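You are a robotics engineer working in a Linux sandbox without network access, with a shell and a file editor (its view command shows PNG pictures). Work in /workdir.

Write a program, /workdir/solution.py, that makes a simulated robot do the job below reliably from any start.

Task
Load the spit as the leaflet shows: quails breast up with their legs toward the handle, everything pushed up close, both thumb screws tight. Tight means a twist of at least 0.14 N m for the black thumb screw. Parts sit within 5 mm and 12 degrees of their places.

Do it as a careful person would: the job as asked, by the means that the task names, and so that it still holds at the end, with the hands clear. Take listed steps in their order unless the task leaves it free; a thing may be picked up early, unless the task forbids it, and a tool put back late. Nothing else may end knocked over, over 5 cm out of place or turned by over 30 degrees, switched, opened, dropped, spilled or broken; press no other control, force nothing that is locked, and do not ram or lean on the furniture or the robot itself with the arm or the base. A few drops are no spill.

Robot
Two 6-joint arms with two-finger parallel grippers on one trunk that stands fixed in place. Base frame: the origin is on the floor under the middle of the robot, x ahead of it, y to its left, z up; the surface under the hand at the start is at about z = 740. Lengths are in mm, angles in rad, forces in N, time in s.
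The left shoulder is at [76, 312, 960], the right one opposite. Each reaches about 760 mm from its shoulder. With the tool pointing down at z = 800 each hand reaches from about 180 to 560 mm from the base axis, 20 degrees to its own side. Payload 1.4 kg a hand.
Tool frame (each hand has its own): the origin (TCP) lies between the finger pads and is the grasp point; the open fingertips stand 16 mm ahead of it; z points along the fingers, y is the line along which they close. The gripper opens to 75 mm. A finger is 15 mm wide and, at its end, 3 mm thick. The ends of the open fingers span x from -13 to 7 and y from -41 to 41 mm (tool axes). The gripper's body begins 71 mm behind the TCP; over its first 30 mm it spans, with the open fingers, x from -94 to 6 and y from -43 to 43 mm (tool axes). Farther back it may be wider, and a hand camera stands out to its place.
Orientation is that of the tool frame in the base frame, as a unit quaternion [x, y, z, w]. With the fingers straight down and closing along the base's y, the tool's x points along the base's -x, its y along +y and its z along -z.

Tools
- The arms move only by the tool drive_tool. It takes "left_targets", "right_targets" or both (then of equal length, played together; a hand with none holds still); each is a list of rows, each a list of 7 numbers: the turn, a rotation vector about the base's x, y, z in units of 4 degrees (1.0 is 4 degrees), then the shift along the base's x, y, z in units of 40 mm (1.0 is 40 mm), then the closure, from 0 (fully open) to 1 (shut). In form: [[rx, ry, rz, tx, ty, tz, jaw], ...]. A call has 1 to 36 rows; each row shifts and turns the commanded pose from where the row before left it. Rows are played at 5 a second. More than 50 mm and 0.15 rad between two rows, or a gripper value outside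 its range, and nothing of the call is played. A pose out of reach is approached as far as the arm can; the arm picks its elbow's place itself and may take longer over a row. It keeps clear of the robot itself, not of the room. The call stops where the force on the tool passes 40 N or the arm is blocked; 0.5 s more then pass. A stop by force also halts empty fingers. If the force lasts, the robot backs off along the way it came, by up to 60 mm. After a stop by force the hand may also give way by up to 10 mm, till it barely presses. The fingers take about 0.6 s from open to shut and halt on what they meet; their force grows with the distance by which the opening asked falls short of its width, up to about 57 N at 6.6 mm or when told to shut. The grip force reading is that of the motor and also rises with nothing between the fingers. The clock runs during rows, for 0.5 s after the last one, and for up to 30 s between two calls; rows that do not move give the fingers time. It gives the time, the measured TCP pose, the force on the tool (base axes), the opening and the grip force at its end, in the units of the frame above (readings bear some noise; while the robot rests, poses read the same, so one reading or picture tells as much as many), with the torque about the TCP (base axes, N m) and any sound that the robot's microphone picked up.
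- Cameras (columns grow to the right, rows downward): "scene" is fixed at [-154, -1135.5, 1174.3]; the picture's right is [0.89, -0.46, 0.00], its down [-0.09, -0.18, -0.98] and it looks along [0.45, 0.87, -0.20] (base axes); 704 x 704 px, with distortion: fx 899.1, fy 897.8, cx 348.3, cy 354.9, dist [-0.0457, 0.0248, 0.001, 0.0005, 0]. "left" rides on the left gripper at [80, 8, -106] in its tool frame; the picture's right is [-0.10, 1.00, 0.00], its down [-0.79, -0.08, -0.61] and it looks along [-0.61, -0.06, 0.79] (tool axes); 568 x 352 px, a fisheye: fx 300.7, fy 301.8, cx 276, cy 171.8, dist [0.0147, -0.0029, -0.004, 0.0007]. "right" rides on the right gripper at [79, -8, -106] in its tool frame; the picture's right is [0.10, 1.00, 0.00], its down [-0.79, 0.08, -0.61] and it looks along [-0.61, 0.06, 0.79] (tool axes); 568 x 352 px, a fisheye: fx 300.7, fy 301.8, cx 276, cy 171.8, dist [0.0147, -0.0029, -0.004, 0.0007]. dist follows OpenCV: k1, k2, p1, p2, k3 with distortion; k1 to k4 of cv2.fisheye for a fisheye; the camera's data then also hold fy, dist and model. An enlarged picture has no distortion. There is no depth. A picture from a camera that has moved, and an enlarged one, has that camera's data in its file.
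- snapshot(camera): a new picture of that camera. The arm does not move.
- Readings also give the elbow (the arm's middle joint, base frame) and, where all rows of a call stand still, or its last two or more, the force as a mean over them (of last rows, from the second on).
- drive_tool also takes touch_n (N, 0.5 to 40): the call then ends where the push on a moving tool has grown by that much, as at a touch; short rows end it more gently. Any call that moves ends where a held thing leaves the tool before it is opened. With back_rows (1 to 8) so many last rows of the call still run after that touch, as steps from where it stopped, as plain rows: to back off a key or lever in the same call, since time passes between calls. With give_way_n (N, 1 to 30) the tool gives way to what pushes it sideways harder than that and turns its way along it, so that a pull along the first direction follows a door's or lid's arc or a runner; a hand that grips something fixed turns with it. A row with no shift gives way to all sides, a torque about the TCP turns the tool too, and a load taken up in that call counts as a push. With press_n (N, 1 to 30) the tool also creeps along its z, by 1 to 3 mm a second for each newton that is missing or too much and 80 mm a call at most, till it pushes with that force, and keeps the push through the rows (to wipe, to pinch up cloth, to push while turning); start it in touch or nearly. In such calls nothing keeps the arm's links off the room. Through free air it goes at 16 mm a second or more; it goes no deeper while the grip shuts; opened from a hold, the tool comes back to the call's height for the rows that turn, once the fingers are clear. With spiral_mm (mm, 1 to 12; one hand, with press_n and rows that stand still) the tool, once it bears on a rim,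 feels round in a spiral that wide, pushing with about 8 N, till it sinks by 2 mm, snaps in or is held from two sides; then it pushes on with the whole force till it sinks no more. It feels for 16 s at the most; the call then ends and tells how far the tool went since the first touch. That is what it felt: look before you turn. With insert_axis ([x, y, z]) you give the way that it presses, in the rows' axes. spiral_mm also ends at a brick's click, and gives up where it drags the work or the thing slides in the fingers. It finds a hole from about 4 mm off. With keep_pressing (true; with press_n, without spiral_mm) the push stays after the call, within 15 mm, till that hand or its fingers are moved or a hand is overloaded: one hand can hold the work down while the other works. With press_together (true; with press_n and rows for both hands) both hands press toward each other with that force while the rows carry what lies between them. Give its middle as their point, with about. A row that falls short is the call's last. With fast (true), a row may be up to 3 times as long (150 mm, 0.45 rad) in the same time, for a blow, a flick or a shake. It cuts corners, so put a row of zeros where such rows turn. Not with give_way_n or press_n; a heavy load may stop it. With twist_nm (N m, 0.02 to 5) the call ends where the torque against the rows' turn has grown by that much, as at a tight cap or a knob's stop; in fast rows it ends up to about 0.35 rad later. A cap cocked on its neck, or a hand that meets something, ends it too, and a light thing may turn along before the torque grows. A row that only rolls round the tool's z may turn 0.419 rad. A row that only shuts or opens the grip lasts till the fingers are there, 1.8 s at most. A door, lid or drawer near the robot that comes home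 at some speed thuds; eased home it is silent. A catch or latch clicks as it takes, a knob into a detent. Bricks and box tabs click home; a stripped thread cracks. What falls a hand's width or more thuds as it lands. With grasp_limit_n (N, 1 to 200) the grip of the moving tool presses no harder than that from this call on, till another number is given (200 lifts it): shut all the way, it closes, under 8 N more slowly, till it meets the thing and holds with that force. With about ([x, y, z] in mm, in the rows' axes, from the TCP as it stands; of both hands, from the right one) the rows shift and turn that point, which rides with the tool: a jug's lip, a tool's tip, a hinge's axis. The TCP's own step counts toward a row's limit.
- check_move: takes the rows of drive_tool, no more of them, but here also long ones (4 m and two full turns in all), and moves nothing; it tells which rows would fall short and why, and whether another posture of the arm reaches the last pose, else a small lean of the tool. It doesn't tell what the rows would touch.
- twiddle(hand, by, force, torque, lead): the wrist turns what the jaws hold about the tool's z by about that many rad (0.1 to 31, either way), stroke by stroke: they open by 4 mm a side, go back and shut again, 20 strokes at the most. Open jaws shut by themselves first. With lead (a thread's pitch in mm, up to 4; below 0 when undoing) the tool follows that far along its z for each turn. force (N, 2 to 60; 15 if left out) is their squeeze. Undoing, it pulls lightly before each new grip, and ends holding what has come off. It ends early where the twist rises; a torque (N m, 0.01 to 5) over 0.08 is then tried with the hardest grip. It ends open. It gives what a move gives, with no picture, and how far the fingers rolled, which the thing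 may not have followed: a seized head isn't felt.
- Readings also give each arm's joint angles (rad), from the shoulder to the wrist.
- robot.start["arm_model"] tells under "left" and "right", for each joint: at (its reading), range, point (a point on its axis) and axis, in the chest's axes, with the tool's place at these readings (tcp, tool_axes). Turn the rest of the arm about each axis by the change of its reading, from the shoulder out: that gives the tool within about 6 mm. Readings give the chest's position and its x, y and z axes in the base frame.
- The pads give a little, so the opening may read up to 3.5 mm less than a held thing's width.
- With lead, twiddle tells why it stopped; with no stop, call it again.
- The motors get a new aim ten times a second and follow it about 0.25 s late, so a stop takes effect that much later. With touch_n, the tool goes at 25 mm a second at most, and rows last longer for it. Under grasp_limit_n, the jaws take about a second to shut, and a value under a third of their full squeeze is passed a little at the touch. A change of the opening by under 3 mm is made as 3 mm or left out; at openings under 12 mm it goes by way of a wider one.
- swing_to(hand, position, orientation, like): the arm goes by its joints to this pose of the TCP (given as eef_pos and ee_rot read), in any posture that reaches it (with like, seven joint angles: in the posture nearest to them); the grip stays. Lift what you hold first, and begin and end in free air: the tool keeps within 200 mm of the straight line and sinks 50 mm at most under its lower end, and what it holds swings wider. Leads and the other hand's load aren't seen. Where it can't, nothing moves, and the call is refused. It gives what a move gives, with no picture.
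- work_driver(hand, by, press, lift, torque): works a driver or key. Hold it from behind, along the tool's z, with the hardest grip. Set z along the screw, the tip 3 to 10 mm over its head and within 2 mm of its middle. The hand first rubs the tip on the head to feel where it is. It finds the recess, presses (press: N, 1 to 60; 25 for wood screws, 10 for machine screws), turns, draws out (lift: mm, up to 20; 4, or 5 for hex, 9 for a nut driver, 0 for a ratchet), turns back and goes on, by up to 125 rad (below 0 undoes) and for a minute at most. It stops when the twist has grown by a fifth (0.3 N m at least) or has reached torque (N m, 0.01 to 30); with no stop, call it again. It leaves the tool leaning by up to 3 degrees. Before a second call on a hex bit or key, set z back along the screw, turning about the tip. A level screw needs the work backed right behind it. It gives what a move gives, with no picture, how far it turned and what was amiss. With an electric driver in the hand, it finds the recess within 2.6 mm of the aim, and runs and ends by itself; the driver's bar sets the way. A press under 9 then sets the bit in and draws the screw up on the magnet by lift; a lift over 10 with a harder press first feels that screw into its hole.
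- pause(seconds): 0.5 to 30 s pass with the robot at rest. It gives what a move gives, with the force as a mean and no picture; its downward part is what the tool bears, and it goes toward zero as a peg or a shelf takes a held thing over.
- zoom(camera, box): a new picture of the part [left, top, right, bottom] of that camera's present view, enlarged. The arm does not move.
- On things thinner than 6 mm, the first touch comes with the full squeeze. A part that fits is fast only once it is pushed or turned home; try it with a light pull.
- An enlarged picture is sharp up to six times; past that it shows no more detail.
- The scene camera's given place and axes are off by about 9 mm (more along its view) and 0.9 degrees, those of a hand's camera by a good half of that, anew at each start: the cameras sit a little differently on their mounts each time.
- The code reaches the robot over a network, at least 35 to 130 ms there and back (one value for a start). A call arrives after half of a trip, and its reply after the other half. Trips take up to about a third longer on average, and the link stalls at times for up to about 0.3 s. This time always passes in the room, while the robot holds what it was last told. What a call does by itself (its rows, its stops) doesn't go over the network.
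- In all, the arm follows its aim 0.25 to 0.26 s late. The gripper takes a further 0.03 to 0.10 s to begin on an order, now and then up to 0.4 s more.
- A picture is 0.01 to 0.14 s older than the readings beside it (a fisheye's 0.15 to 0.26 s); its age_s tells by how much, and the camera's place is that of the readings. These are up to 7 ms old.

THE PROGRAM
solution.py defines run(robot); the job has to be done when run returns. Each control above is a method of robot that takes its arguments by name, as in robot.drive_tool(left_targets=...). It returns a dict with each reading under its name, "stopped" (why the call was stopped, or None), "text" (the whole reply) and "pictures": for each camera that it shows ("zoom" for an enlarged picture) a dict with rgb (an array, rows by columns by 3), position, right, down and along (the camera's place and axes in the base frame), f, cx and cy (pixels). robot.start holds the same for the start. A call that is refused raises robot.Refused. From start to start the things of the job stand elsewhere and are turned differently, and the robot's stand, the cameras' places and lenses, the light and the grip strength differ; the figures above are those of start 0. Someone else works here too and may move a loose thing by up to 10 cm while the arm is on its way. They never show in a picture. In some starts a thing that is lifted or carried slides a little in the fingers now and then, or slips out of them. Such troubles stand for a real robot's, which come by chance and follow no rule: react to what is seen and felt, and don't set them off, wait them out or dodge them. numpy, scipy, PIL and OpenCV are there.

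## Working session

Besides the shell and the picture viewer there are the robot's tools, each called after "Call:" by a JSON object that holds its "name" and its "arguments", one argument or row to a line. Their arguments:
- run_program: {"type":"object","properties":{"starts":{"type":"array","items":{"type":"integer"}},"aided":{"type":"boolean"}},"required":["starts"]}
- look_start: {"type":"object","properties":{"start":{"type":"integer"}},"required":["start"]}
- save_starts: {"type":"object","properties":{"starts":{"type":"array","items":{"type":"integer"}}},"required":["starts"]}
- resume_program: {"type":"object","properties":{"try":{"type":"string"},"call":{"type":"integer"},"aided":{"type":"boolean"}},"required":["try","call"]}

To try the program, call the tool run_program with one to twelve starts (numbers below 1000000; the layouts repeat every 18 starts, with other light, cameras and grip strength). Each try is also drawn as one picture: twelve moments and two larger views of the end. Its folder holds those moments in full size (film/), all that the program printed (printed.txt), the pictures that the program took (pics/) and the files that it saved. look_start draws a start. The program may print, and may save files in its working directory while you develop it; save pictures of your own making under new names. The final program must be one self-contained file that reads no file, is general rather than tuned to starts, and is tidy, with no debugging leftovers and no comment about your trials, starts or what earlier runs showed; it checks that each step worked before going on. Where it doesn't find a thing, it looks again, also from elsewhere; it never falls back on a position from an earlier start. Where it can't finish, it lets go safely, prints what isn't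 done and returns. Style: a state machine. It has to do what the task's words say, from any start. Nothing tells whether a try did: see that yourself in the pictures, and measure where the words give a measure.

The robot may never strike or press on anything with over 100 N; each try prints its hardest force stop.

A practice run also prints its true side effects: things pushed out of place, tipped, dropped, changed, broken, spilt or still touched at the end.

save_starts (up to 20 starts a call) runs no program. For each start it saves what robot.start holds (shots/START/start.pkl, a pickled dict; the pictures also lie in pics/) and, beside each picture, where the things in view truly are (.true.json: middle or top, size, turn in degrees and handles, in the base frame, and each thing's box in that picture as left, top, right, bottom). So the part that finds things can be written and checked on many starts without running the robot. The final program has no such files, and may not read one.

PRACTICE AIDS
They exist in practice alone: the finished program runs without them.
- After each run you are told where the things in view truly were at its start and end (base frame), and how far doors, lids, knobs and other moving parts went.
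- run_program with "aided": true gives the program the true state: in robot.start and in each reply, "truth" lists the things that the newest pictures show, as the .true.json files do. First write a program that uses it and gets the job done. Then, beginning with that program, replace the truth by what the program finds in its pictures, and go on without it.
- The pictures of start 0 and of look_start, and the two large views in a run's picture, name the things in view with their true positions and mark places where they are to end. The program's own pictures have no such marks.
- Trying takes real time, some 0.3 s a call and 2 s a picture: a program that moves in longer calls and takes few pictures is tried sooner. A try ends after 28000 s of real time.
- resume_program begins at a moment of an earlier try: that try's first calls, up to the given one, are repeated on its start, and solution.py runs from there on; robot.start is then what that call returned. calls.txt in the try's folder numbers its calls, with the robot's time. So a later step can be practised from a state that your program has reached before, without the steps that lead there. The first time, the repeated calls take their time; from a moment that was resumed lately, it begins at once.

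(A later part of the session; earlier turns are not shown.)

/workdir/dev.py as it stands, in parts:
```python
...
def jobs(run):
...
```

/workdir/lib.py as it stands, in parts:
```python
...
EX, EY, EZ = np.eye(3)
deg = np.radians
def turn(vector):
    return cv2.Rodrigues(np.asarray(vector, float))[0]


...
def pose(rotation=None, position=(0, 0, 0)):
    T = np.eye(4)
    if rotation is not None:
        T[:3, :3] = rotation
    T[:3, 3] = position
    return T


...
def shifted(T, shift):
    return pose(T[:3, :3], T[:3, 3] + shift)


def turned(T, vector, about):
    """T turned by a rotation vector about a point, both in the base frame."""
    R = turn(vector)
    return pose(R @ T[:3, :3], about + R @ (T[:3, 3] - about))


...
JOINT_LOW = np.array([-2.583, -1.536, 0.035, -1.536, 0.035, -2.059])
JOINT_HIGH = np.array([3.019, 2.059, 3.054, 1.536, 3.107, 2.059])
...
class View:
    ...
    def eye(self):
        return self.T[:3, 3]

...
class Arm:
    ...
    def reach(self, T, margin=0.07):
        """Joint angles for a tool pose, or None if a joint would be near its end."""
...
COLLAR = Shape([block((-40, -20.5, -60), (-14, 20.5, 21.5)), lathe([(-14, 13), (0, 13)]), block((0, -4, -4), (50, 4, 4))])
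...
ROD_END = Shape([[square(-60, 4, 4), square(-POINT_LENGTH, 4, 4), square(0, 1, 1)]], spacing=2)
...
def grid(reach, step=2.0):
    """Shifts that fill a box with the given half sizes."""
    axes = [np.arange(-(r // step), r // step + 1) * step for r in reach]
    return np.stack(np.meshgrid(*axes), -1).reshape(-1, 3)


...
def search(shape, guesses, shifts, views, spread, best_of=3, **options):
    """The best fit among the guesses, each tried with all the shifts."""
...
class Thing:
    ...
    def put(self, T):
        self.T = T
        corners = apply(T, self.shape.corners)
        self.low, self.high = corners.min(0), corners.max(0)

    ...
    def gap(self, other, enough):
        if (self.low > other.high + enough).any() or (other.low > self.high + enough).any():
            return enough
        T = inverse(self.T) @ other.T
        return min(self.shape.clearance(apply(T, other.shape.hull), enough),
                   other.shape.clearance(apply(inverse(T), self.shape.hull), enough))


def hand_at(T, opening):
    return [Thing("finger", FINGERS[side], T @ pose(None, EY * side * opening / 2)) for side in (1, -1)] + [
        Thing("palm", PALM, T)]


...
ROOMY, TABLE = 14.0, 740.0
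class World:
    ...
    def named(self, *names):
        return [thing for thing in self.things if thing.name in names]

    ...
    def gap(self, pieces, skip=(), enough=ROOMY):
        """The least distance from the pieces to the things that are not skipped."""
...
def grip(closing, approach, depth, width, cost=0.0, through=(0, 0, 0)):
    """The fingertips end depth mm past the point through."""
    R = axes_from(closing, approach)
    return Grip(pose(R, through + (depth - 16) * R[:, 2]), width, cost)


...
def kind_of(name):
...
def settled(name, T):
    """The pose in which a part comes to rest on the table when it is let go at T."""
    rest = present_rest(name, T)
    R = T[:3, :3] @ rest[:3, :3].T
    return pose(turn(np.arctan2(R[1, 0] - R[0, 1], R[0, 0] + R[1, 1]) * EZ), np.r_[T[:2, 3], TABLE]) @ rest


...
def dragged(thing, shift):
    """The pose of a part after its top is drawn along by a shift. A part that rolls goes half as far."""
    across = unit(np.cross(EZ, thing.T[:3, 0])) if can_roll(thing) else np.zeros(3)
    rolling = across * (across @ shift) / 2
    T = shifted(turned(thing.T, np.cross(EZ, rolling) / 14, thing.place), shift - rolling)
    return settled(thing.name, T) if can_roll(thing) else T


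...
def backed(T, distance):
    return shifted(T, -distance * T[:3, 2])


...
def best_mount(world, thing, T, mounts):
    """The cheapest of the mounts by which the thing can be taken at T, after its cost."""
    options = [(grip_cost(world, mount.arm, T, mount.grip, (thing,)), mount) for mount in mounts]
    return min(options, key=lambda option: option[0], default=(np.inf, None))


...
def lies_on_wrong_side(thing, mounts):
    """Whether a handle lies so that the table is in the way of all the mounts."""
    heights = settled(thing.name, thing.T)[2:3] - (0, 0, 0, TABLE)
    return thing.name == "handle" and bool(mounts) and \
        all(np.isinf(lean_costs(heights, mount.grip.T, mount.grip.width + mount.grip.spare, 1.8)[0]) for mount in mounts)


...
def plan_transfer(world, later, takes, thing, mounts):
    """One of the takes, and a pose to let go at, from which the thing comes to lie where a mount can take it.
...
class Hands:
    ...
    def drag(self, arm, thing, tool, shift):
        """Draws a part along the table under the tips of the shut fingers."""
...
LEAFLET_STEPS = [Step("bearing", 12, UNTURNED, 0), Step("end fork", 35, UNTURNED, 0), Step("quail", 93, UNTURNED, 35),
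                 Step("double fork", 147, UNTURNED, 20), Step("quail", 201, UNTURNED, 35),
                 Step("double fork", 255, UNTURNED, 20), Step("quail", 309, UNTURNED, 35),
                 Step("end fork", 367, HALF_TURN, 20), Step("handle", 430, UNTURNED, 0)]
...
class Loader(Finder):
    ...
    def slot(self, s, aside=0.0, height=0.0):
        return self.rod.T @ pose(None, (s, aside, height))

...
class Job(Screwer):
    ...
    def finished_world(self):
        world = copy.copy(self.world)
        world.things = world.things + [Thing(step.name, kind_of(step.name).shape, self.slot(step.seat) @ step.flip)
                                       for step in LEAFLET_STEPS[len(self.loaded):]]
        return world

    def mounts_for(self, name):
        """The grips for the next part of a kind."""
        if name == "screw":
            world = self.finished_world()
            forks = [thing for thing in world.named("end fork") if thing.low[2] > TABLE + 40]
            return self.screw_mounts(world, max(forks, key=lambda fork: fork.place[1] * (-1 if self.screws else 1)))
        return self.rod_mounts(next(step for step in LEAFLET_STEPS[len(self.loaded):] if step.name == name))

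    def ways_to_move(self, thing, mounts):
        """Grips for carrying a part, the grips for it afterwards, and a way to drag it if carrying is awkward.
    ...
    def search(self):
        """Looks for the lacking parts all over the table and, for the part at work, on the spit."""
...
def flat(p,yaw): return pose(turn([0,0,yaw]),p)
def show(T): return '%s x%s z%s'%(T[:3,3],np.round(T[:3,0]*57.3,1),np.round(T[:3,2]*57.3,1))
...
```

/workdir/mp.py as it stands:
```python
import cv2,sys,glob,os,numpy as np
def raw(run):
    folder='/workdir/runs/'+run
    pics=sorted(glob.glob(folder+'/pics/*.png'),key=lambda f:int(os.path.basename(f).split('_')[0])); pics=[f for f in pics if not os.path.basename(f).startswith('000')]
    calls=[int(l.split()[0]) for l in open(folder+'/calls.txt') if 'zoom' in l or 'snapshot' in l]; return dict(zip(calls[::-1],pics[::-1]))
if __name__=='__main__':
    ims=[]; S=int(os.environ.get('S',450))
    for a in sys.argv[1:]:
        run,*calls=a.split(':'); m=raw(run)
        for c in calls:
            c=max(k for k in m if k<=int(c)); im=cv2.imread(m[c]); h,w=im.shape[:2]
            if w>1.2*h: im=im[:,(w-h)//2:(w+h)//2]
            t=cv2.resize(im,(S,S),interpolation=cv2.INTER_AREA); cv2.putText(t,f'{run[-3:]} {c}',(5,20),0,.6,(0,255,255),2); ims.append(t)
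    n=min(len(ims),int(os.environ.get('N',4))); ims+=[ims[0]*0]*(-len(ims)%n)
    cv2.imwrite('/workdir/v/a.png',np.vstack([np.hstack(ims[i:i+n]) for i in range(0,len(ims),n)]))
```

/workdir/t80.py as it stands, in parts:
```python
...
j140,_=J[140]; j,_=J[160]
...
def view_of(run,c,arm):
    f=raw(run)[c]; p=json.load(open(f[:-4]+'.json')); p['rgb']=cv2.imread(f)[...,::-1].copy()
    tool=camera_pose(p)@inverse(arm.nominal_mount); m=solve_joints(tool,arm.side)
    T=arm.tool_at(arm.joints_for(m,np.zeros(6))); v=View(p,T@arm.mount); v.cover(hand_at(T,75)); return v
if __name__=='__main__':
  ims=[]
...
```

```bash
cd /workdir && cat > t82.py <<'E'
from t80 import *
vs=[view_of('057_start117',c,j.arms[1]) for c in (152,155,158)]; Ts=[v.T for v in vs]
g=j140.rod.T@pose(None,448*EX)
rng=np.random.default_rng(0); bad=0
for k in range(60):
    for v,T in zip(vs,Ts): v.T=shifted(T,rng.normal(size=3)*1.)
    G=turned(shifted(g,rng.normal(size=3)*2),rng.normal(size=3)*.006,g[:3,3])
    T,f=search(ROD_END,[G],grid([26,14,8]),vs,(0.02,0.01,0.03,8,8,8))
    t0=time.time(); T2,f2=search(ROD_END,[shifted(G,d) for d in grid([24,0,8],8)],grid([4,14,4]),vs,(0.02,0.01,0.03,8,8,8),8)
    if min(f,f2)<.7: print(T[:3,3],'%.2f'%f,T2[:3,3],'%.2f'%f2,'%.1fs'%(time.time()-t0))
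vs=[view_of('057_start117',c,j.arms[0]) for c in (142,145,148)]; Ts=[v.T for v in vs]; g=j140.rod.T
for k in range(10):
    for v,T in zip(vs,Ts): v.T=shifted(T,rng.normal(size=3)*1.)
    G=turned(shifted(g,rng.normal(size=3)*2),rng.normal(size=3)*.006,g[:3,3])
    T,f=search(COLLAR,[G],grid([8,8,6]),vs,(0.02,0.01,0.03,8,8,8))
    t0=time.time(); T2,f2=search(COLLAR,[shifted(G,d) for d in grid([8,0,8],8)],grid([4,8,4]),vs,(0.02,0.01,0.03,8,8,8),8)
    print(T[:3,3],'%.2f'%f,T2[:3,3],'%.2f'%f2,'%.1fs'%(time.time()-t0))
E
timeout 200 python t82.py
```

```text
[140, 160, 176, 190, 227, 242, 257, 294, 310, 325, 341, 354, 370, 383, 400, 414, 437, 451]
rod before gauge [536.8 140.9 819.3] x[  0.1 -57.3  -0.3] z[ 0.2 -0.3 57.3] end [ 537.7 -307.1  817.2]
after [535.6 140.5 820. ] x[ -0.  -57.3   0.1] z[ 0.   0.1 57.3] [ 535.6 -305.4  820.7]
[ 535.1 -304.6  821.1] 0.65 [ 536.  -304.6  822.7] 0.81 0.2s
[ 535.4 -303.9  819.7] 0.65 [ 535.4 -303.9  819.7] 0.65 0.1s
[ 535.1 -304.5  821.9] 0.64 [ 536.  -303.6  823.3] 0.78 0.1s
[ 533.4 -304.3  821.9] 0.65 [ 533.4 -304.4  822. ] 0.65 0.1s
[ 539.6 -301.9  817.3] 0.58 [ 534.5 -303.2  825.8] 0.80 0.1s
[ 534.6 -304.2  819.8] 0.65 [ 535.5 -304.4  821.5] 0.83 0.1s
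[ 538.5 -308.6  818. ] 0.55 [ 533.5 -304.4  826.8] 0.79 0.1s
[ 535.  -304.9  821. ] 0.63 [ 535.7 -305.4  823. ] 0.80 0.1s
[ 536.4 -303.5  817.6] 0.66 [ 536.4 -303.5  817.6] 0.67 0.1s
[ 534.9 -304.6  822.2] 0.65 [ 535.7 -305.   824. ] 0.78 0.1s
[ 535.3 -305.2  822.6] 0.64 [ 536.3 -305.4  824.1] 0.81 0.1s
[ 533.6 -304.   821.1] 0.66 [ 533.6 -304.   821.1] 0.66 0.1s
[ 535.1 -303.5  820.1] 0.64 [ 535.1 -303.5  820.1] 0.64 0.1s
[ 534.9 -302.5  821. ] 0.67 [ 534.9 -302.5  821. ] 0.67 0.1s
[ 536.1 -302.9  824.6] 0.63 [ 536.1 -302.9  824.6] 0.63 0.1s
[ 535.4 -303.7  820.9] 0.66 [ 535.4 -303.7  820.9] 0.66 0.1s
[ 535.7 -303.   822.9] 0.63 [ 534.5 -303.1  817.6] 0.66 0.1s
[ 534.4 -305.6  820.7] 0.64 [ 534.4 -305.6  820.8] 0.64 0.1s
[ 534.4 -303.9  821.3] 0.66 [ 534.4 -303.8  821.2] 0.67 0.1s
[ 535.5 -304.8  816.9] 0.66 [ 535.5 -304.8  816.9] 0.66 0.1s
[ 534.2 -304.4  820.5] 0.65 [ 534.2 -304.4  820.5] 0.65 0.1s
[ 535.  -304.3  820.3] 0.65 [ 535.7 -304.8  822.3] 0.84 0.1s
[ 535.1 -304.2  820.6] 0.65 [ 535.1 -304.1  820.6] 0.65 0.1s
[ 535.2 -303.8  826.3] 0.63 [ 534.7 -304.9  823.2] 0.83 0.1s
[535.4 143.9 816.1] 0.45 [535.7 142.8 817.8] 0.48 0.2s
[535.3 142.  818.9] 0.49 [535.3 142.  818.9] 0.49 0.2s
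[536.3 140.1 820.6] 0.49 [536.3 140.1 820.6] 0.49 0.2s
[534.9 142.3 816.3] 0.45 [534.9 142.3 816.3] 0.45 0.2s
[535.9 140.8 818.3] 0.49 [535.7 141.1 818.8] 0.52 0.2s
[535.2 142.1 822.1] 0.45 [535.2 142.1 822.1] 0.45 0.2s
[535.8 141.3 821.5] 0.53 [535.8 141.3 821.5] 0.53 0.2s
[535.8 141.1 819.4] 0.50 [535.8 141.1 819.4] 0.50 0.2s
[535.3 142.6 820.4] 0.50 [535.3 142.6 820.4] 0.50 0.2s
[534.8 143.4 821.6] 0.46 [534.8 143.4 821.6] 0.46 0.2s
```

```bash
cd /workdir && cat src/g_parts.py; cat layouts.py
```

```text
# ---------------------------------------------------------------------------
# The parts and the ways to hold them
# ---------------------------------------------------------------------------
Grip = collections.namedtuple("Grip", "T width cost spare give", defaults=(18.0, 0.0))
Grip.__doc__ = """T: the tool's pose in the part's frame; spare: how much wider than the part the fingers open;
give: how much narrower the part gets as the fingers turn it square to them."""
Hold = collections.namedtuple("Hold", "middle axis round width cost")
Hold.__doc__ = """A place to grip: the fingers close along the axis, or across it where the place is round."""
Kind = collections.namedtuple("Kind", "shape rests half squeeze sure alike holds mounts")
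Kind.__doc__ = """rests: its poses on a table, the usual one first; half: half its length on the rod; sure: the share
of its edges that tells it is there; alike: turns that leave it the same; mounts: grips for putting it on the spit."""
UNTURNED, HALF_TURN = np.eye(4), pose(turn(np.pi * EZ))
QUARTER_ROLLS = [pose(turn(k * np.pi / 2 * EX)) for k in range(4)]
SCREW_REACH, BOSS_TOP, APPROACH = 34.0, 21.0, 30.0
FORKS = ["end fork", "double fork"]


def grip(closing, approach, depth, width, cost=0.0, through=(0, 0, 0)):
    """The fingertips end depth mm past the point through."""
    R = axes_from(closing, approach)
    return Grip(pose(R, through + (depth - 16) * R[:, 2]), width, cost)


def corner_grips(width, tines=True):
    """The fingers close along the rod, above it and on the robot's side of it, clear of the rod and the tines."""
    found = []
    for tilt in (0.3, 0.42, 0.54, 0.66, 0.76, 0.9, 1.05):
        approach = np.array([0, np.sin(tilt), -np.cos(tilt)])
        depth = max(5.2 * (np.sin(tilt) + np.cos(tilt)) + 0.5, tines * (10.5 * np.sin(tilt) + 2.3))
        found.append(grip(-EX, approach, -depth, width, abs(tilt - 0.5), 2 * np.cross(-EX, approach)))
    return found


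def side_grips(width, depth, rolls, through, spare=18.0):
    """The fingers close across the rod; way -1 has the camera on the stand's side."""
    return [grip(turn(roll * EX) @ EY * -way, turn(roll * EX) @ turn(lean * EY) @ -EZ, depth, width,
                 min(roll, 0.8) + abs(lean) + 0.1 * way, through)._replace(spare=spare)
            for way in (1, -1) for roll in rolls for lean in (0.0, 0.3, -0.3, 0.6)]


def fingertips(name):
    """Shut fingers that push on the back of a part with their tips."""
    options = []
    for option in corner_grips(0, name != "bearing"):
        T = backed(shifted(option.T, (kind_of(name).half + 3.2) * EX), -9 if name == "handle" else 0)
        options.append(option._replace(T=turned(T, -0.22 * T[:3, 0], apply(T, (0, 0, 16))), spare=0))
    return options


def knob_grip(tilt):
    """In the screw's frame: the fingers hold the knob and lean by tilt from the screw's axis."""
    return grip(-EY, np.cos(tilt) * EX - np.sin(tilt) * EZ, 5, 24.5, 0.5 * tilt)


def standing(knob, azimuth):
    """Pose of an upright screw whose knob grips point toward the azimuth."""
    back = -np.array([np.cos(azimuth), np.sin(azimuth), 0.0])
    return pose(np.c_[-EZ, np.cross(back, -EZ), back], knob)


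def fork_holds(length, tine_places):
    """Across a fork's block, along it at its middle or at a corner, and on a tine."""
    return ([Hold((0, 0, 0), EY, False, 28, 0), Hold((0, 0, 0), EX, False, length, 0.2)] +
            [Hold((0, y, z), EX, False, length, 0.6) for y in (-9, 9) for z in (-7.5, 7.5)] +
            [Hold((x, y, 0), EX, True, 3, 2.5) for x in tine_places for y in (-10.5, 10.5)])


def resting(height, vector=(0, 0, 0)):
    return pose(turn(vector), height * EZ)


@functools.cache
def kind_of(name):
    middle, flips, square_turn = (0, 0, 0), (UNTURNED, HALF_TURN), np.pi / 2
    if name == "bearing":
        return Kind(BEARING, [resting(15), resting(15, np.pi / 4 * EX), resting(12, square_turn * EY)], 12, 30, 0.45,
                    [a @ b for a in QUARTER_ROLLS for b in flips],
                    [Hold(middle, EX, False, 24, 0), Hold(middle, EX, True, 30, 0.3)], corner_grips(24, False))
    if name == "end fork":
        return Kind(END_FORK, [resting(11), resting(14, square_turn * EX), resting(14, -square_turn * EX),
                               resting(11, -square_turn * EY), resting(21, np.pi * EX),
                               pose(turn(0.42 * EY) @ turn(np.pi * EX), 22 * EZ)],
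                    11, 40, 0.45, [UNTURNED],
                    fork_holds(22, (26, 36)) + [Hold((0, 0, 17), EZ, True, 14, 1.0), Hold((21, 0, 0), EY, False, 24, 1.2)],
                    corner_grips(22))
    if name == "double fork":
        return Kind(DOUBLE_FORK, [resting(11), resting(14, square_turn * EX)], 7, 40, 0.45,
                    [a @ b for a in QUARTER_ROLLS[::2] for b in flips],
                    fork_holds(14, (-32, -22, 22, 32)) + [Hold((x, 0, 0), EY, False, 24, 1.2) for x in (-19, 19)] +
                    [Hold(middle, EZ, False, 22, 0.1)],
                    corner_grips(14))
    if name == "handle":
        return Kind(HANDLE, [resting(13.3), resting(13.3, np.pi / 4 * EX)], 50, 50, 0.35, QUARTER_ROLLS,
                    [Hold((x, 0, 0), EX, True, 27, abs(x) / 35) for x in (0, -20, 20, -38, 38)],
                    side_grips(27, 7, (0.0, np.pi / 4, square_turn), (8, 0, 0)))
    if name == "quail":
        sides = [resting(height, pitch * EY) @ rolled(way * roll) for way in (1, -1)
                 for height, roll, pitch in ((28, 1.08, 0), (29, 1.85, -0.17), (31, 2.55, 0))]
        return Kind(QUAIL, [resting(21.5), *sides, resting(31, np.pi * EX)], 47, 16, 0.38, [UNTURNED],
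                    [Hold((-6, 0, 1), EY, False, 54, 0), Hold((-6, 0, 5), EX, True, 54, 1.0)],
                    side_grips(56, 13, (0.0, 0.2, 0.35), (-4, 0, 4)) + side_grips(56, 7, (0.42,), (-4, 0, 5), 14) +
                    side_grips(56, 13, (0.55, 0.7, 0.85), (4, 0, 4)))
    return Kind(SCREW, [resting(12.3), resting(13.8, 0.35 * EY), resting(34, square_turn * EY),
                        resting(7, -square_turn * EY)], 0, 14, 0.45, [pose(turn(k * np.pi / 6 * EX)) for k in range(12)],
                [Hold(middle, EX, True, 24.5, 0), Hold(middle, EX, False, 14, 0.8), Hold((18, 0, 0), EX, True, 11, 0.8)],
                [knob_grip(tilt) for tilt in (0.3, 0.55, 0.8, 0.95, 1.1)])


def present_rest(name, T):
    """The rest, turned as the part is, into which it comes when it is let go at T."""
    kind = kind_of(name)
    return max((rest @ alike for rest in kind.rests for alike in kind.alike), key=lambda rest: rest[2, :3] @ T[2, :3])


def next_rests(thing):
    """How a part is to be laid: in its usual way or, if it lies upside down, first on its side."""
    rests = kind_of(thing.name).rests
    if thing.name in ("quail", "end fork") and thing.T[2, 2] < -0.5:
        return [rest for rest in rests if abs(rest[2, 1]) > 0.85]
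    return [present_rest(thing.name, thing.T)] if thing.name == "handle" else rests[:2 if thing.name == "bearing" else 1]


def is_toppled(thing):
    return all(thing.T[2, :3] @ (rest @ alike)[2, :3] < 0.9
               for rest in next_rests(thing) for alike in kind_of(thing.name).alike)


def view_size(thing):
    return 45 + (thing.shape.high - thing.shape.low).max()


def locate(name, guesses, shifts, views, spread):
    """The pose of a part near one of the guesses, and the share of its edges that were found."""
    best_of, spans = (5, (5, 5, 4, 4, 3, 3, 2.5, 2.5, 2, 2, 1.5, 1.2)) if name == "quail" else (3, (3, 2.5, 1.8, 1.2, 0.8))
    return search(kind_of(name).shape, guesses, shifts, views, spread, best_of, spans=spans,
                  view_slack=0.9 if len(views) > 1 else 0.05)


def locate_across(thing, view, reach):
    """Locates a part in one view, up to reach mm across the line of sight from where it is thought to be."""
    sight = unit(thing.place - view.eye)
    level = unit(np.cross(sight, EZ))
    shifts = grid([reach, reach, 0], 0.8) @ [level, np.cross(level, sight), sight]
    rolls, spread = ((0,), (0.01, 0.02, 0.02)) if thing.name == "screw" else ((0, -0.05, 0.05), (0.05, 0.01, 0.04))
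    return locate(thing.name, swung(thing.T, thing.T[:3, 0], rolls), shifts, [view], spread + (2, 2, 2))


def tint_of(colours):
    """Brightness, red against green and green against blue."""
    return np.log(colours + 25.0) @ np.array([[1 / 3, 1, 0], [1 / 3, -1, 1], [1 / 3, 0, -1]])


def is_black(T, views):
    """Whether the views show black, against the table, where a screw at T would have its knob."""
    tints = []
    for view in views:
        whole = tint_of(view.rgb[::8, ::8].reshape(-1, 3))
        hue = np.abs(whole[:, 1:]).max(1)
        plain = whole[hue <= max(0.2, np.percentile(hue, 20))]
        knob = tint_of(sample(view.rgb, view.project(apply(T, grid([4, 6, 6])))))
        tints.append(np.median(knob, 0) - np.median(plain[plain[:, 0] >= np.median(plain[:, 0])], 0))
    return (np.abs(np.median(tints, 0) - (-1.3, 0, 0)) < (0.75, 0.1, 0.12)).all()


def locate_lying(name, guesses, shifts, views, toppled):
    """Locates a part on the table, which may stray only a little from level."""
    roll = {"screw": 0.01, "bearing": 0.2, "handle": 0.2}.get(name, 0.2 if toppled else 0.03)
    T, found = locate(name, guesses, shifts, views, (roll, 0.1 if toppled or name == "screw" else 0.03, 0.1, 5, 5, 5))
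    return T, found * (name != "screw" or is_black(T, views))


def leaning_poses(name):
    """Poses of a part that has one end on the table and leans on something."""
    kind, poses = kind_of(name), []
    for rest, pitch in itertools.product(kind.rests[:2], np.r_[1:7, -6:0] * np.pi / 12):
        T = pose(turn(pitch * EY) @ rest[:3, :3])
        if all(T[2, :3] @ (other @ alike)[2, :3] < 0.99 for other in poses + kind.rests for alike in kind.alike):
            poses.append(shifted(T, -apply(T, kind.shape.corners)[:, 2].min() * EZ))
    return poses


def fit_at_spot(name, spot, views, upset):
    """Share of edges found and pose of the best fit of a part near a spot.

    If upset is 1 the part may lie any way up; from 2 on it may also lean, which takes a clearer fit."""
    kind, fits = kind_of(name), []
    shifts = grid([18, 18, 12]) + 4 * EZ if name == "screw" else grid([18 if name == "bearing" else 30] * 2 + [10])
    for level in range(min(upset, 2) + 1):
        if not any(found > kind.sure + 0.2 for found, _ in fits):
            rests = leaning_poses(name) if level == 2 else kind.rests[1:] if level else kind.rests[:1]
            guesses = [pose(turn(yaw * EZ), spot) @ rest for rest in rests for yaw in np.arange(24) * np.pi / 12]
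            rough = locate_lying(name, guesses, shifts, views, level > 0)
            fine = locate_lying(name, swung(rough[0], EZ, np.arange(-3, 4) * 0.05), grid([8, 8, 4]), views, level > 0)
            fits += [(found - 0.08 * (level == 2), T) for T, found in (rough, fine)]
    found, T = max(fits, key=lambda result: result[0])
    return found, true_way_up(T, views) if name == "end fork" and upset else T


def is_there(thing, found, views):
    """Whether a fit to close views tells that a part is there. Any long edge passes for a fork's tines,
    so a fork's block has to show by itself, unless the whole fit is very good."""
    if thing.name not in FORKS or not 0.44 < found < 0.58:
        return found > max(kind_of(thing.name).sure, 0.42 * (thing.name == "handle"))
    body = Shape([thing.shape.pieces[0].reshape(2, 4, 3)])
    return np.mean([fit(body, locate_across(thing, view, 5)[0], [view], (0.01, 0.01, 0.01, 0.3, 0.3, 0.3),
                        spans=(1.2, 0.8), view_slack=0.05)[1] for view in views]) > (0.42 if found < 0.51 else 0.3)


def wrong_way_round(T, views):
    """Whether a handle at T would have its steel end where the views show wood."""
    redder = 0.0
    for view in views:
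        facing = 13 * unit(apply(inverse(T), view.eye) * [0, 1, 1])
        pixels = view.project(apply(T, facing + np.outer([-45, -42, -39, 37, 40, 43], EX)))
        redness = np.log(sample(view.rgb, pixels) + 25.0) @ [1, 0, -1]
        redder += (np.median(redness[:3]) - np.median(redness[3:])) * view.shows(pixels).all()
    return redder > 0.1


def boss_shows(T, views):
    """How many edge points speak for the boss of an end fork at T, less those that speak against it."""
    total = 0.0
    for view in views:
        seen, _ = fit(END_FORK, T, [view], (0.02, 0.02, 0.02, 2, 2, 2), spans=(1.8, 1.2, 0.8), view_slack=0.05)
        points, pixels, normals = edges_in_view(END_FORK, seen, view)
        boss, span = apply(inverse(seen), points)[:, 2] > 12, max(0.8 * view.scale(T[:3, 3]), 2.0)
        if boss.any():
            offsets, clear = edge_offsets(view, pixels[boss], normals[boss], span)
            total += np.sum(clear * (np.abs(offsets) < 0.7 * span) - 0.3)
    return total


def true_way_up(T, views):
    """An end fork's block and tines look the same when it is turned over; only its boss tells which way up it is."""
    return max((T, T @ rolled(np.pi)), key=lambda way_up: boss_shows(way_up, views) + 2 * way_up[2, 2])


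def mouths_of(thing):
    """Poses, facing inward, of the open ends of the square bore in a handle or a bearing."""
    flips = (UNTURNED, HALF_TURN) if thing.name == "bearing" else (UNTURNED,)
    return [thing.T @ flip @ pose(None, thing.shape.corners[:, 0].min() * EX) for flip in flips]


def bore_fits(thing, views):
    """For each view into a square bore: how well it fits as the thing is thought to lie, and rolled by an eighth."""
    return [[search(BORE, [T @ rolled(roll)], grid([0, 3, 3], 0.5) @ T[:3, :3].T, [view], (0.04, 0.01, 0.01, 1, 1, 1),
                    spans=(1.2, 0.8, 0.6), view_slack=0.05)[1] for roll in (0, np.pi / 4)]
            for T in mouths_of(thing) for view in views
            if unit(T[:3, 3] - view.eye) @ T[:3, 0] > 0.28 and view.shows(view.project(T[None, :3, 3]))[0]]


def settled(name, T):
    """The pose in which a part comes to rest on the table when it is let go at T."""
    rest = present_rest(name, T)
    R = T[:3, :3] @ rest[:3, :3].T
    return pose(turn(np.arctan2(R[1, 0] - R[0, 1], R[0, 0] + R[1, 1]) * EZ), np.r_[T[:2, 3], TABLE]) @ rest


def can_roll(thing):
    return thing.name in ("bearing", "handle") and abs(thing.T[2, 0]) < 0.5


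def dragged(thing, shift):
    """The pose of a part after its top is drawn along by a shift. A part that rolls goes half as far."""
    across = unit(np.cross(EZ, thing.T[:3, 0])) if can_roll(thing) else np.zeros(3)
    rolling = across * (across @ shift) / 2
    T = shifted(turned(thing.T, np.cross(EZ, rolling) / 14, thing.place), shift - rolling)
    return settled(thing.name, T) if can_roll(thing) else T


def swung(T, axis, angles, about=None):
    return [turned(T, angle * axis, T[:3, 3] if about is None else about) for angle in angles]


def rolled(angle):
    return pose(turn(angle * EX))


def backed(T, distance):
    return shifted(T, -distance * T[:3, 2])
from dev import *
import json,glob
class A:
    def __init__(s,name,side): s.name=name; s.side=side; s.base=np.eye(4); s.offsets=np.zeros(6); s.held=None; s.width=75; s.shift=np.zeros(3)
    shift_at=Arm.shift_at; reach=Arm.reach; tool_at=Arm.tool_at
def truth_of(s):
    seen={}
    return pickle.load(open(f'/workdir/surveys/seen.pkl','rb'))[s]
def job0(s): return pickle.load(open('/workdir/surveys/furniture.pkl','rb'))[s]['collar']
def layout(s,off=(0,0,0)):
    job=Loader.__new__(Loader); job.arms=[A('left',1),A('right',-1)]; W=job.world=World(); job.loaded=[]; job.length=451.
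    T=truth_of(s); tr=lambda n:[t for t in T if n in t['name']]
    def add(name,shape,t,yaw=0,loc=(0,0,0)):
        th=Thing(name,shape,flat(np.array(t['centre'])+off,deg(t['yaw']+yaw))@pose(None,loc)); W.things.append(th); return th
    add('bearing',BEARING,tr('bearing')[0])
    for t in tr('end fork'): add('end fork',END_FORK,t,0,(-17.5,0,-5))
    for t in tr('double'): add('double fork',DOUBLE_FORK,t)
    for t in tr('raw quail'): add('quail',QUAIL,t,0,(0,0,-5.5))
    for t in tr('handle'): add('handle',HANDLE,t)
    for t in tr('black'):
        J=load_state(f'/workdir/surveys/job{s}.pkl'); P=np.array(t['centre'])-job0(s)+J.rod.place; m=min(J.world.named('screw'),key=lambda k:norm(k.place-P))
        R=m.T[:3,:3] if norm(m.place-P)<50 else turn(np.pi/2*EY); W.things.append(Thing('screw',SCREW,pose(R,t['centre'])@pose(None,(-13.5,0,0))))
    qs=tr('raw quail'); add('tray',TRAY,tr('tray')[0] if tr('tray') else dict(centre=np.mean([q['centre'] for q in qs],0)-[0,0,24],yaw=np.mean([q['yaw'] for q in qs])-1)); h=add('holder',HOLDER,tr('holder')[0])
    F=pickle.load(open('/workdir/surveys/furniture.pkl','rb'))[s]; c=F['collar']+[0,0,1]; W.things.append(Thing('leaflet',LEAFLET,F['leaflet'])); W.border=F['border']
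    S=flat(np.array(c)+off,deg(-90)); job.rod=Thing('rod',ROD,S); W.things+=[Thing('stand',STAND,S),job.rod]
    return job
```

```bash
cd /workdir && cat > t83.py <<'E'
from dev import *
def prep(run,call=None):
    J=jobs(run); j,_=J[call or max(J)]
    for a in j.arms: a.held=None
    h,=j.world.named('handle')
    for t in j.world.named('quail','bearing','end fork','double fork'): j.world.things.remove(t)
    j.loaded=[Thing(s.name,kind_of(s.name).shape,j.slot(s.seat)@s.flip) for s in LEAFLET_STEPS[:8]]; j.world.things+=j.loaded
    return j,h
if __name__=='__main__':
    j,h=prep('058_start121')
    for t in j.world.things[1:]: print(t.name,show(t.T))
    M=j.mounts_for('handle'); print(len(M))
    for m in M[::4]: print(m.arm.name,show(m.flip@m.grip.T),m.grip.cost)
    for k in range(5):
        print('at',show(h.T),'mount',best_mount(j.world,h,h.T,M)[0],'wrong',lies_on_wrong_side(h,M))
        t0=time.time(); takes,m2,drag=j.ways_to_move(h,M); print(' takes',[(t.arm.name,round(t.cost,1)) for t in takes],'drag',drag and (drag.cost,drag.shift),m2 is M)
        if drag: h.put(dragged(h,drag.shift))
        else:
            take,T=plan_transfer(j.world,j.finished_world(),takes,h,m2); h.put(settled('handle',T)); print('  ',best_mount(j.finished_world(),h,h.T,m2)[0],time.time()-t0)
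E
timeout 400 python t83.py
```

```text
stand [589.5 337.8 816.9] x[ -0.3 -57.3   0.4] z[ 0.   0.4 57.3]
rod [589.5 337.8 816.9] x[ -0.3 -57.3   0.4] z[ 0.   0.4 57.3]
leaflet [776.9 205.9 740.5] x[ -1.4 -57.3  -0. ] z[-0.4 -0.  57.3]
holder [386.2 413.6 748.4] x[ 0.  57.3 -0.1] z[-0.6  0.1 57.3]
tray [ 449.  -106.7  744.4] x[-0.8 57.3 -0.1] z[-0.7  0.1 57.3]
handle [ 426.1 -378.1  753.4] x[ 53.7 -19.9  -0.9] z[ 0.7 -0.8 57.3]
screw [379.9 196.7 752.8] x[ 0.3 57.2 -2.5] z[-0.6  2.5 57.2]
screw [330.  509.1 751.8] x[-48.3 -30.7   0.7] z[ 0.4  0.7 57.3]
bearing [589.5 325.8 817. ] x[ -0.3 -57.3   0.4] z[ 0.   0.4 57.3]
end fork [589.3 302.8 817.1] x[ -0.3 -57.3   0.4] z[ 0.   0.4 57.3]
quail [589.  244.8 817.5] x[ -0.3 -57.3   0.4] z[ 0.   0.4 57.3]
double fork [588.7 190.8 817.9] x[ -0.3 -57.3   0.4] z[ 0.   0.4 57.3]
quail [588.5 136.8 818.2] x[ -0.3 -57.3   0.4] z[ 0.   0.4 57.3]
double fork [588.2  82.8 818.6] x[ -0.3 -57.3   0.4] z[ 0.   0.4 57.3]
quail [587.9  28.8 818.9] x[ -0.3 -57.3   0.4] z[ 0.   0.4 57.3]
end fork [587.6 -29.2 819.3] x[ 0.3 57.3 -0.4] z[ 0.   0.4 57.3]
36
left [ 8. -9.  0.] x[57.3  0.   0. ] z[ 0.  57.3 -0. ] 0.9
left [ 5.3 -8.6  0. ] x[ 54.7 -16.9   0. ] z[16.9 54.7 -0. ] 1.2000000000000002
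right [ 8.  -6.4  6.4] x[57.3  0.   0. ] z[  0.   40.5 -40.5] 0.8853981633974483
right [10.7 -6.1  6.1] x[ 54.7  12.  -12. ] z[-16.9  38.7 -38.7] 1.1853981633974484
right [ 5.3 -6.1  6.1] x[ 54.7 -12.   12. ] z[ 16.9  38.7 -38.7] 1.1853981633974484
right [13.1 -5.3  5.3] x[ 47.3  22.9 -22.9] z[-32.4  33.4 -33.4] 1.4853981633974485
right [ 8.  -6.4  6.4] x[-57.3   0.    0. ] z[  0.   40.5 -40.5] 0.6853981633974483
right [10.7 -6.1  6.1] x[-54.7 -12.   12. ] z[-16.9  38.7 -38.7] 0.9853981633974483
right [13.1 -5.3  5.3] x[-47.3 -22.9  22.9] z[-32.4  33.4 -33.4] 1.2853981633974483
at [ 426.1 -378.1  753.4] x[ 53.7 -19.9  -0.9] z[ 0.7 -0.8 57.3] mount inf wrong False
 takes [('right', np.float64(0.2)), ('right', np.float64(0.3)), ('right', np.float64(0.3)), ('right', np.float64(0.3)), ('right', np.float64(0.3)), ('right', np.float64(0.4)), ('right', np.float64(0.5)), ('right', np.float64(0.5))] drag None True
   1.1476605801051534 1.603712797164917
at [435.  185.  753.3] x[ 0.  57.3  0. ] z[ 0.   0.  57.3] mount 1.1476605801051534 wrong False
 takes [('left', np.float64(0.2)), ('left', np.float64(0.3)), ('left', np.float64(0.3)), ('left', np.float64(0.3)), ('left', np.float64(0.4)), ('left', np.float64(0.4)), ('left', np.float64(0.4)), ('left', np.float64(0.4))] drag None True
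   1.072689241479464 0.9700262546539307
at [400.  150.  753.3] x[-57.3   0.    0. ] z[ 0.   0.  57.3] mount 1.072689241479464 wrong False
 takes [('left', np.float64(0.2)), ('left', np.float64(0.2)), ('left', np.float64(0.3)), ('left', np.float64(0.3)), ('left', np.float64(0.4)), ('left', np.float64(0.5)), ('left', np.float64(0.7)), ('left', np.float64(0.7))] drag None True
   1.072689241479464 1.1139814853668213
at [400.  150.  753.3] x[-57.3   0.    0. ] z[ 0.   0.  57.3] mount 1.072689241479464 wrong False
 takes [('left', np.float64(0.2)), ('left', np.float64(0.2)), ('left', np.float64(0.3)), ('left', np.float64(0.3)), ('left', np.float64(0.4)), ('left', np.float64(0.5)), ('left', np.float64(0.7)), ('left', np.float64(0.7))] drag None True
   1.072689241479464 1.1244111061096191
at [400.  150.  753.3] x[-57.3   0.    0. ] z[ 0.   0.  57.3] mount 1.072689241479464 wrong False
 takes [('left', np.float64(0.2)), ('left', np.float64(0.2)), ('left', np.float64(0.3)), ('left', np.float64(0.3)), ('left', np.float64(0.4)), ('left', np.float64(0.5)), ('left', np.float64(0.7)), ('left', np.float64(0.7))] drag None True
   1.072689241479464 1.1173732280731201
```

```bash
cd /workdir && cat > t84.py <<'E'
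from t83 import *
j,h=prep('058_start121'); M=j.mounts_for('handle')
rest=kind_of('handle').rests
def why(arm,T,o):
    tool=T@o.T; q=arm.reach(tool,.0); 
    pieces=hand_at(tool,min(o.width+o.spare,75))
    return 'q',None if q is None else q*57.3,'back',arm.reach(backed(tool,30),.08) is not None,'low %.1f'%(min(p.low[2] for p in pieces)-TABLE),'gap %.1f'%j.world.gap(pieces,(h,),20.)
for r in (0,1):
  for yaw in np.arange(12)*30:
    T=flat((400,-375,TABLE),deg(yaw))@rest[r]; c,m=best_mount(j.world,h,T,M); print(r,yaw,'%.2f'%c,m and (m.arm.name,why(m.arm,T,m.grip)))
T=flat((400,-375,TABLE),0)@rest[0]
for d in np.r_[np.eye(6),-np.eye(6)]*[.06,.03,.06,4,4,3]:
    print(d*[57,57,57,1,1,1],'%.2f'%best_mount(j.world,h,T@pose(turn(d[:3]),d[3:]),M)[0])
print(JOINT_LOW*57.3,JOINT_HIGH*57.3)
E
timeout 400 python t84.py; grep -n "handle" runs/057_start121/printed.txt | head -3; ls runs/057_start121; tail -1 runs/057_start121/calls.txt
```

```text
0 0 inf ('left', ('q', None, 'back', False, 'low -33.2', 'gap 20.0'))
0 30 inf ('left', ('q', None, 'back', False, 'low -33.2', 'gap 20.0'))
0 60 inf ('left', ('q', None, 'back', False, 'low -33.2', 'gap 20.0'))
0 90 inf ('left', ('q', None, 'back', False, 'low -33.2', 'gap -6.2'))
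0 120 inf ('left', ('q', None, 'back', False, 'low -33.2', 'gap -6.0'))
0 150 inf ('left', ('q', None, 'back', False, 'low -33.2', 'gap -28.2'))
0 180 inf ('left', ('q', None, 'back', False, 'low -33.2', 'gap -12.5'))
0 210 inf ('left', ('q', None, 'back', True, 'low -33.2', 'gap -11.8'))
0 240 inf ('left', ('q', None, 'back', False, 'low -33.2', 'gap 6.2'))
0 270 inf ('left', ('q', None, 'back', False, 'low -33.2', 'gap 20.0'))
0 300 inf ('left', ('q', None, 'back', False, 'low -33.2', 'gap 20.0'))
0 330 inf ('left', ('q', None, 'back', False, 'low -33.2', 'gap 20.0'))
1 0 0.83 ('right', ('q', array([-10.4,  43.6,  97.8,  39.4,  90.3, -10.3]), 'back', True, 'low 6.3', 'gap 20.0'))
1 30 0.86 ('right', ('q', array([ -6.8,  41.8, 101.3,  37.7,  90.2, -36.8]), 'back', True, 'low 6.3', 'gap 20.0'))
1 60 0.90 ('right', ('q', array([ -4.2,  38.3, 107.8,  34.7,  90.2, -64.2]), 'back', True, 'low 6.3', 'gap 20.0'))
1 90 0.97 ('right', ('q', array([ -3.4,  34.1, 115.5,  31.2,  90.2, -93.3]), 'back', True, 'low 6.3', 'gap 20.0'))
1 120 1.07 ('right', ('q', array([-16. ,  39.1, 106.1,  35.5,  90.4,  44. ]), 'back', True, 'low 6.3', 'gap 20.0'))
1 150 1.03 ('right', ('q', array([-13.6,  40.7, 103.2,  36.9,  90.3,  16.5]), 'back', True, 'low 6.3', 'gap 20.0'))
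1 180 1.03 ('right', ('q', array([-10.8,  40.9, 102.9,  37. ,  90.3, -10.8]), 'back', True, 'low 6.3', 'gap 20.0'))
1 210 1.06 ('right', ('q', array([ -8.3,  39.6, 105.3,  35.9,  90.3, -38.2]), 'back', True, 'low 6.3', 'gap 20.0'))
1 240 0.99 ('right', ('q', array([-20.3,  33.1, 117.1,  30.5,  90.4,  99.7]), 'back', True, 'low 6.3', 'gap 20.0'))
1 270 0.92 ('right', ('q', array([-20. ,  37.4, 109.3,  34. ,  90.4,  70.1]), 'back', True, 'low 6.3', 'gap 20.0'))
1 300 0.87 ('right', ('q', array([-17.7,  41.1, 102.5,  37.2,  90.4,  42.4]), 'back', True, 'low 6.3', 'gap 20.0'))
1 330 0.84 ('right', ('q', array([-14.2,  43.3,  98.3,  39.2,  90.3,  15.8]), 'back', True, 'low 6.3', 'gap 20.0'))
[3.4 0.  0.  0.  0.  0. ] inf
[0.  1.7 0.  0.  0.  0. ] inf
[0.  0.  3.4 0.  0.  0. ] inf
[0. 0. 0. 4. 0. 0.] inf
[0. 0. 0. 0. 4. 0.] inf
[0. 0. 0. 0. 0. 3.] inf
[-3.4 -0.  -0.  -0.  -0.  -0. ] inf
[-0.  -1.7 -0.  -0.  -0.  -0. ] inf
[-0.  -0.  -3.4 -0.  -0.  -0. ] inf
[-0. -0. -0. -4. -0. -0.] inf
[-0. -0. -0. -0. -4. -0.] inf
[-0. -0. -0. -0. -0. -3.] inf
[-148.  -88.    2.  -88.    2. -118.] [173. 118. 175.  88. 178. 118.]
2:Trouble in state fetch: the handle does not come to lie within reach
3:Trouble in state fetch: the handle does not come to lie within reach
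4:Trouble in state fetch: the handle does not come to lie within reach
calls.txt
film
film.png
pics
printed.txt
solution.py
4076 6368.0 s drive_tool
```

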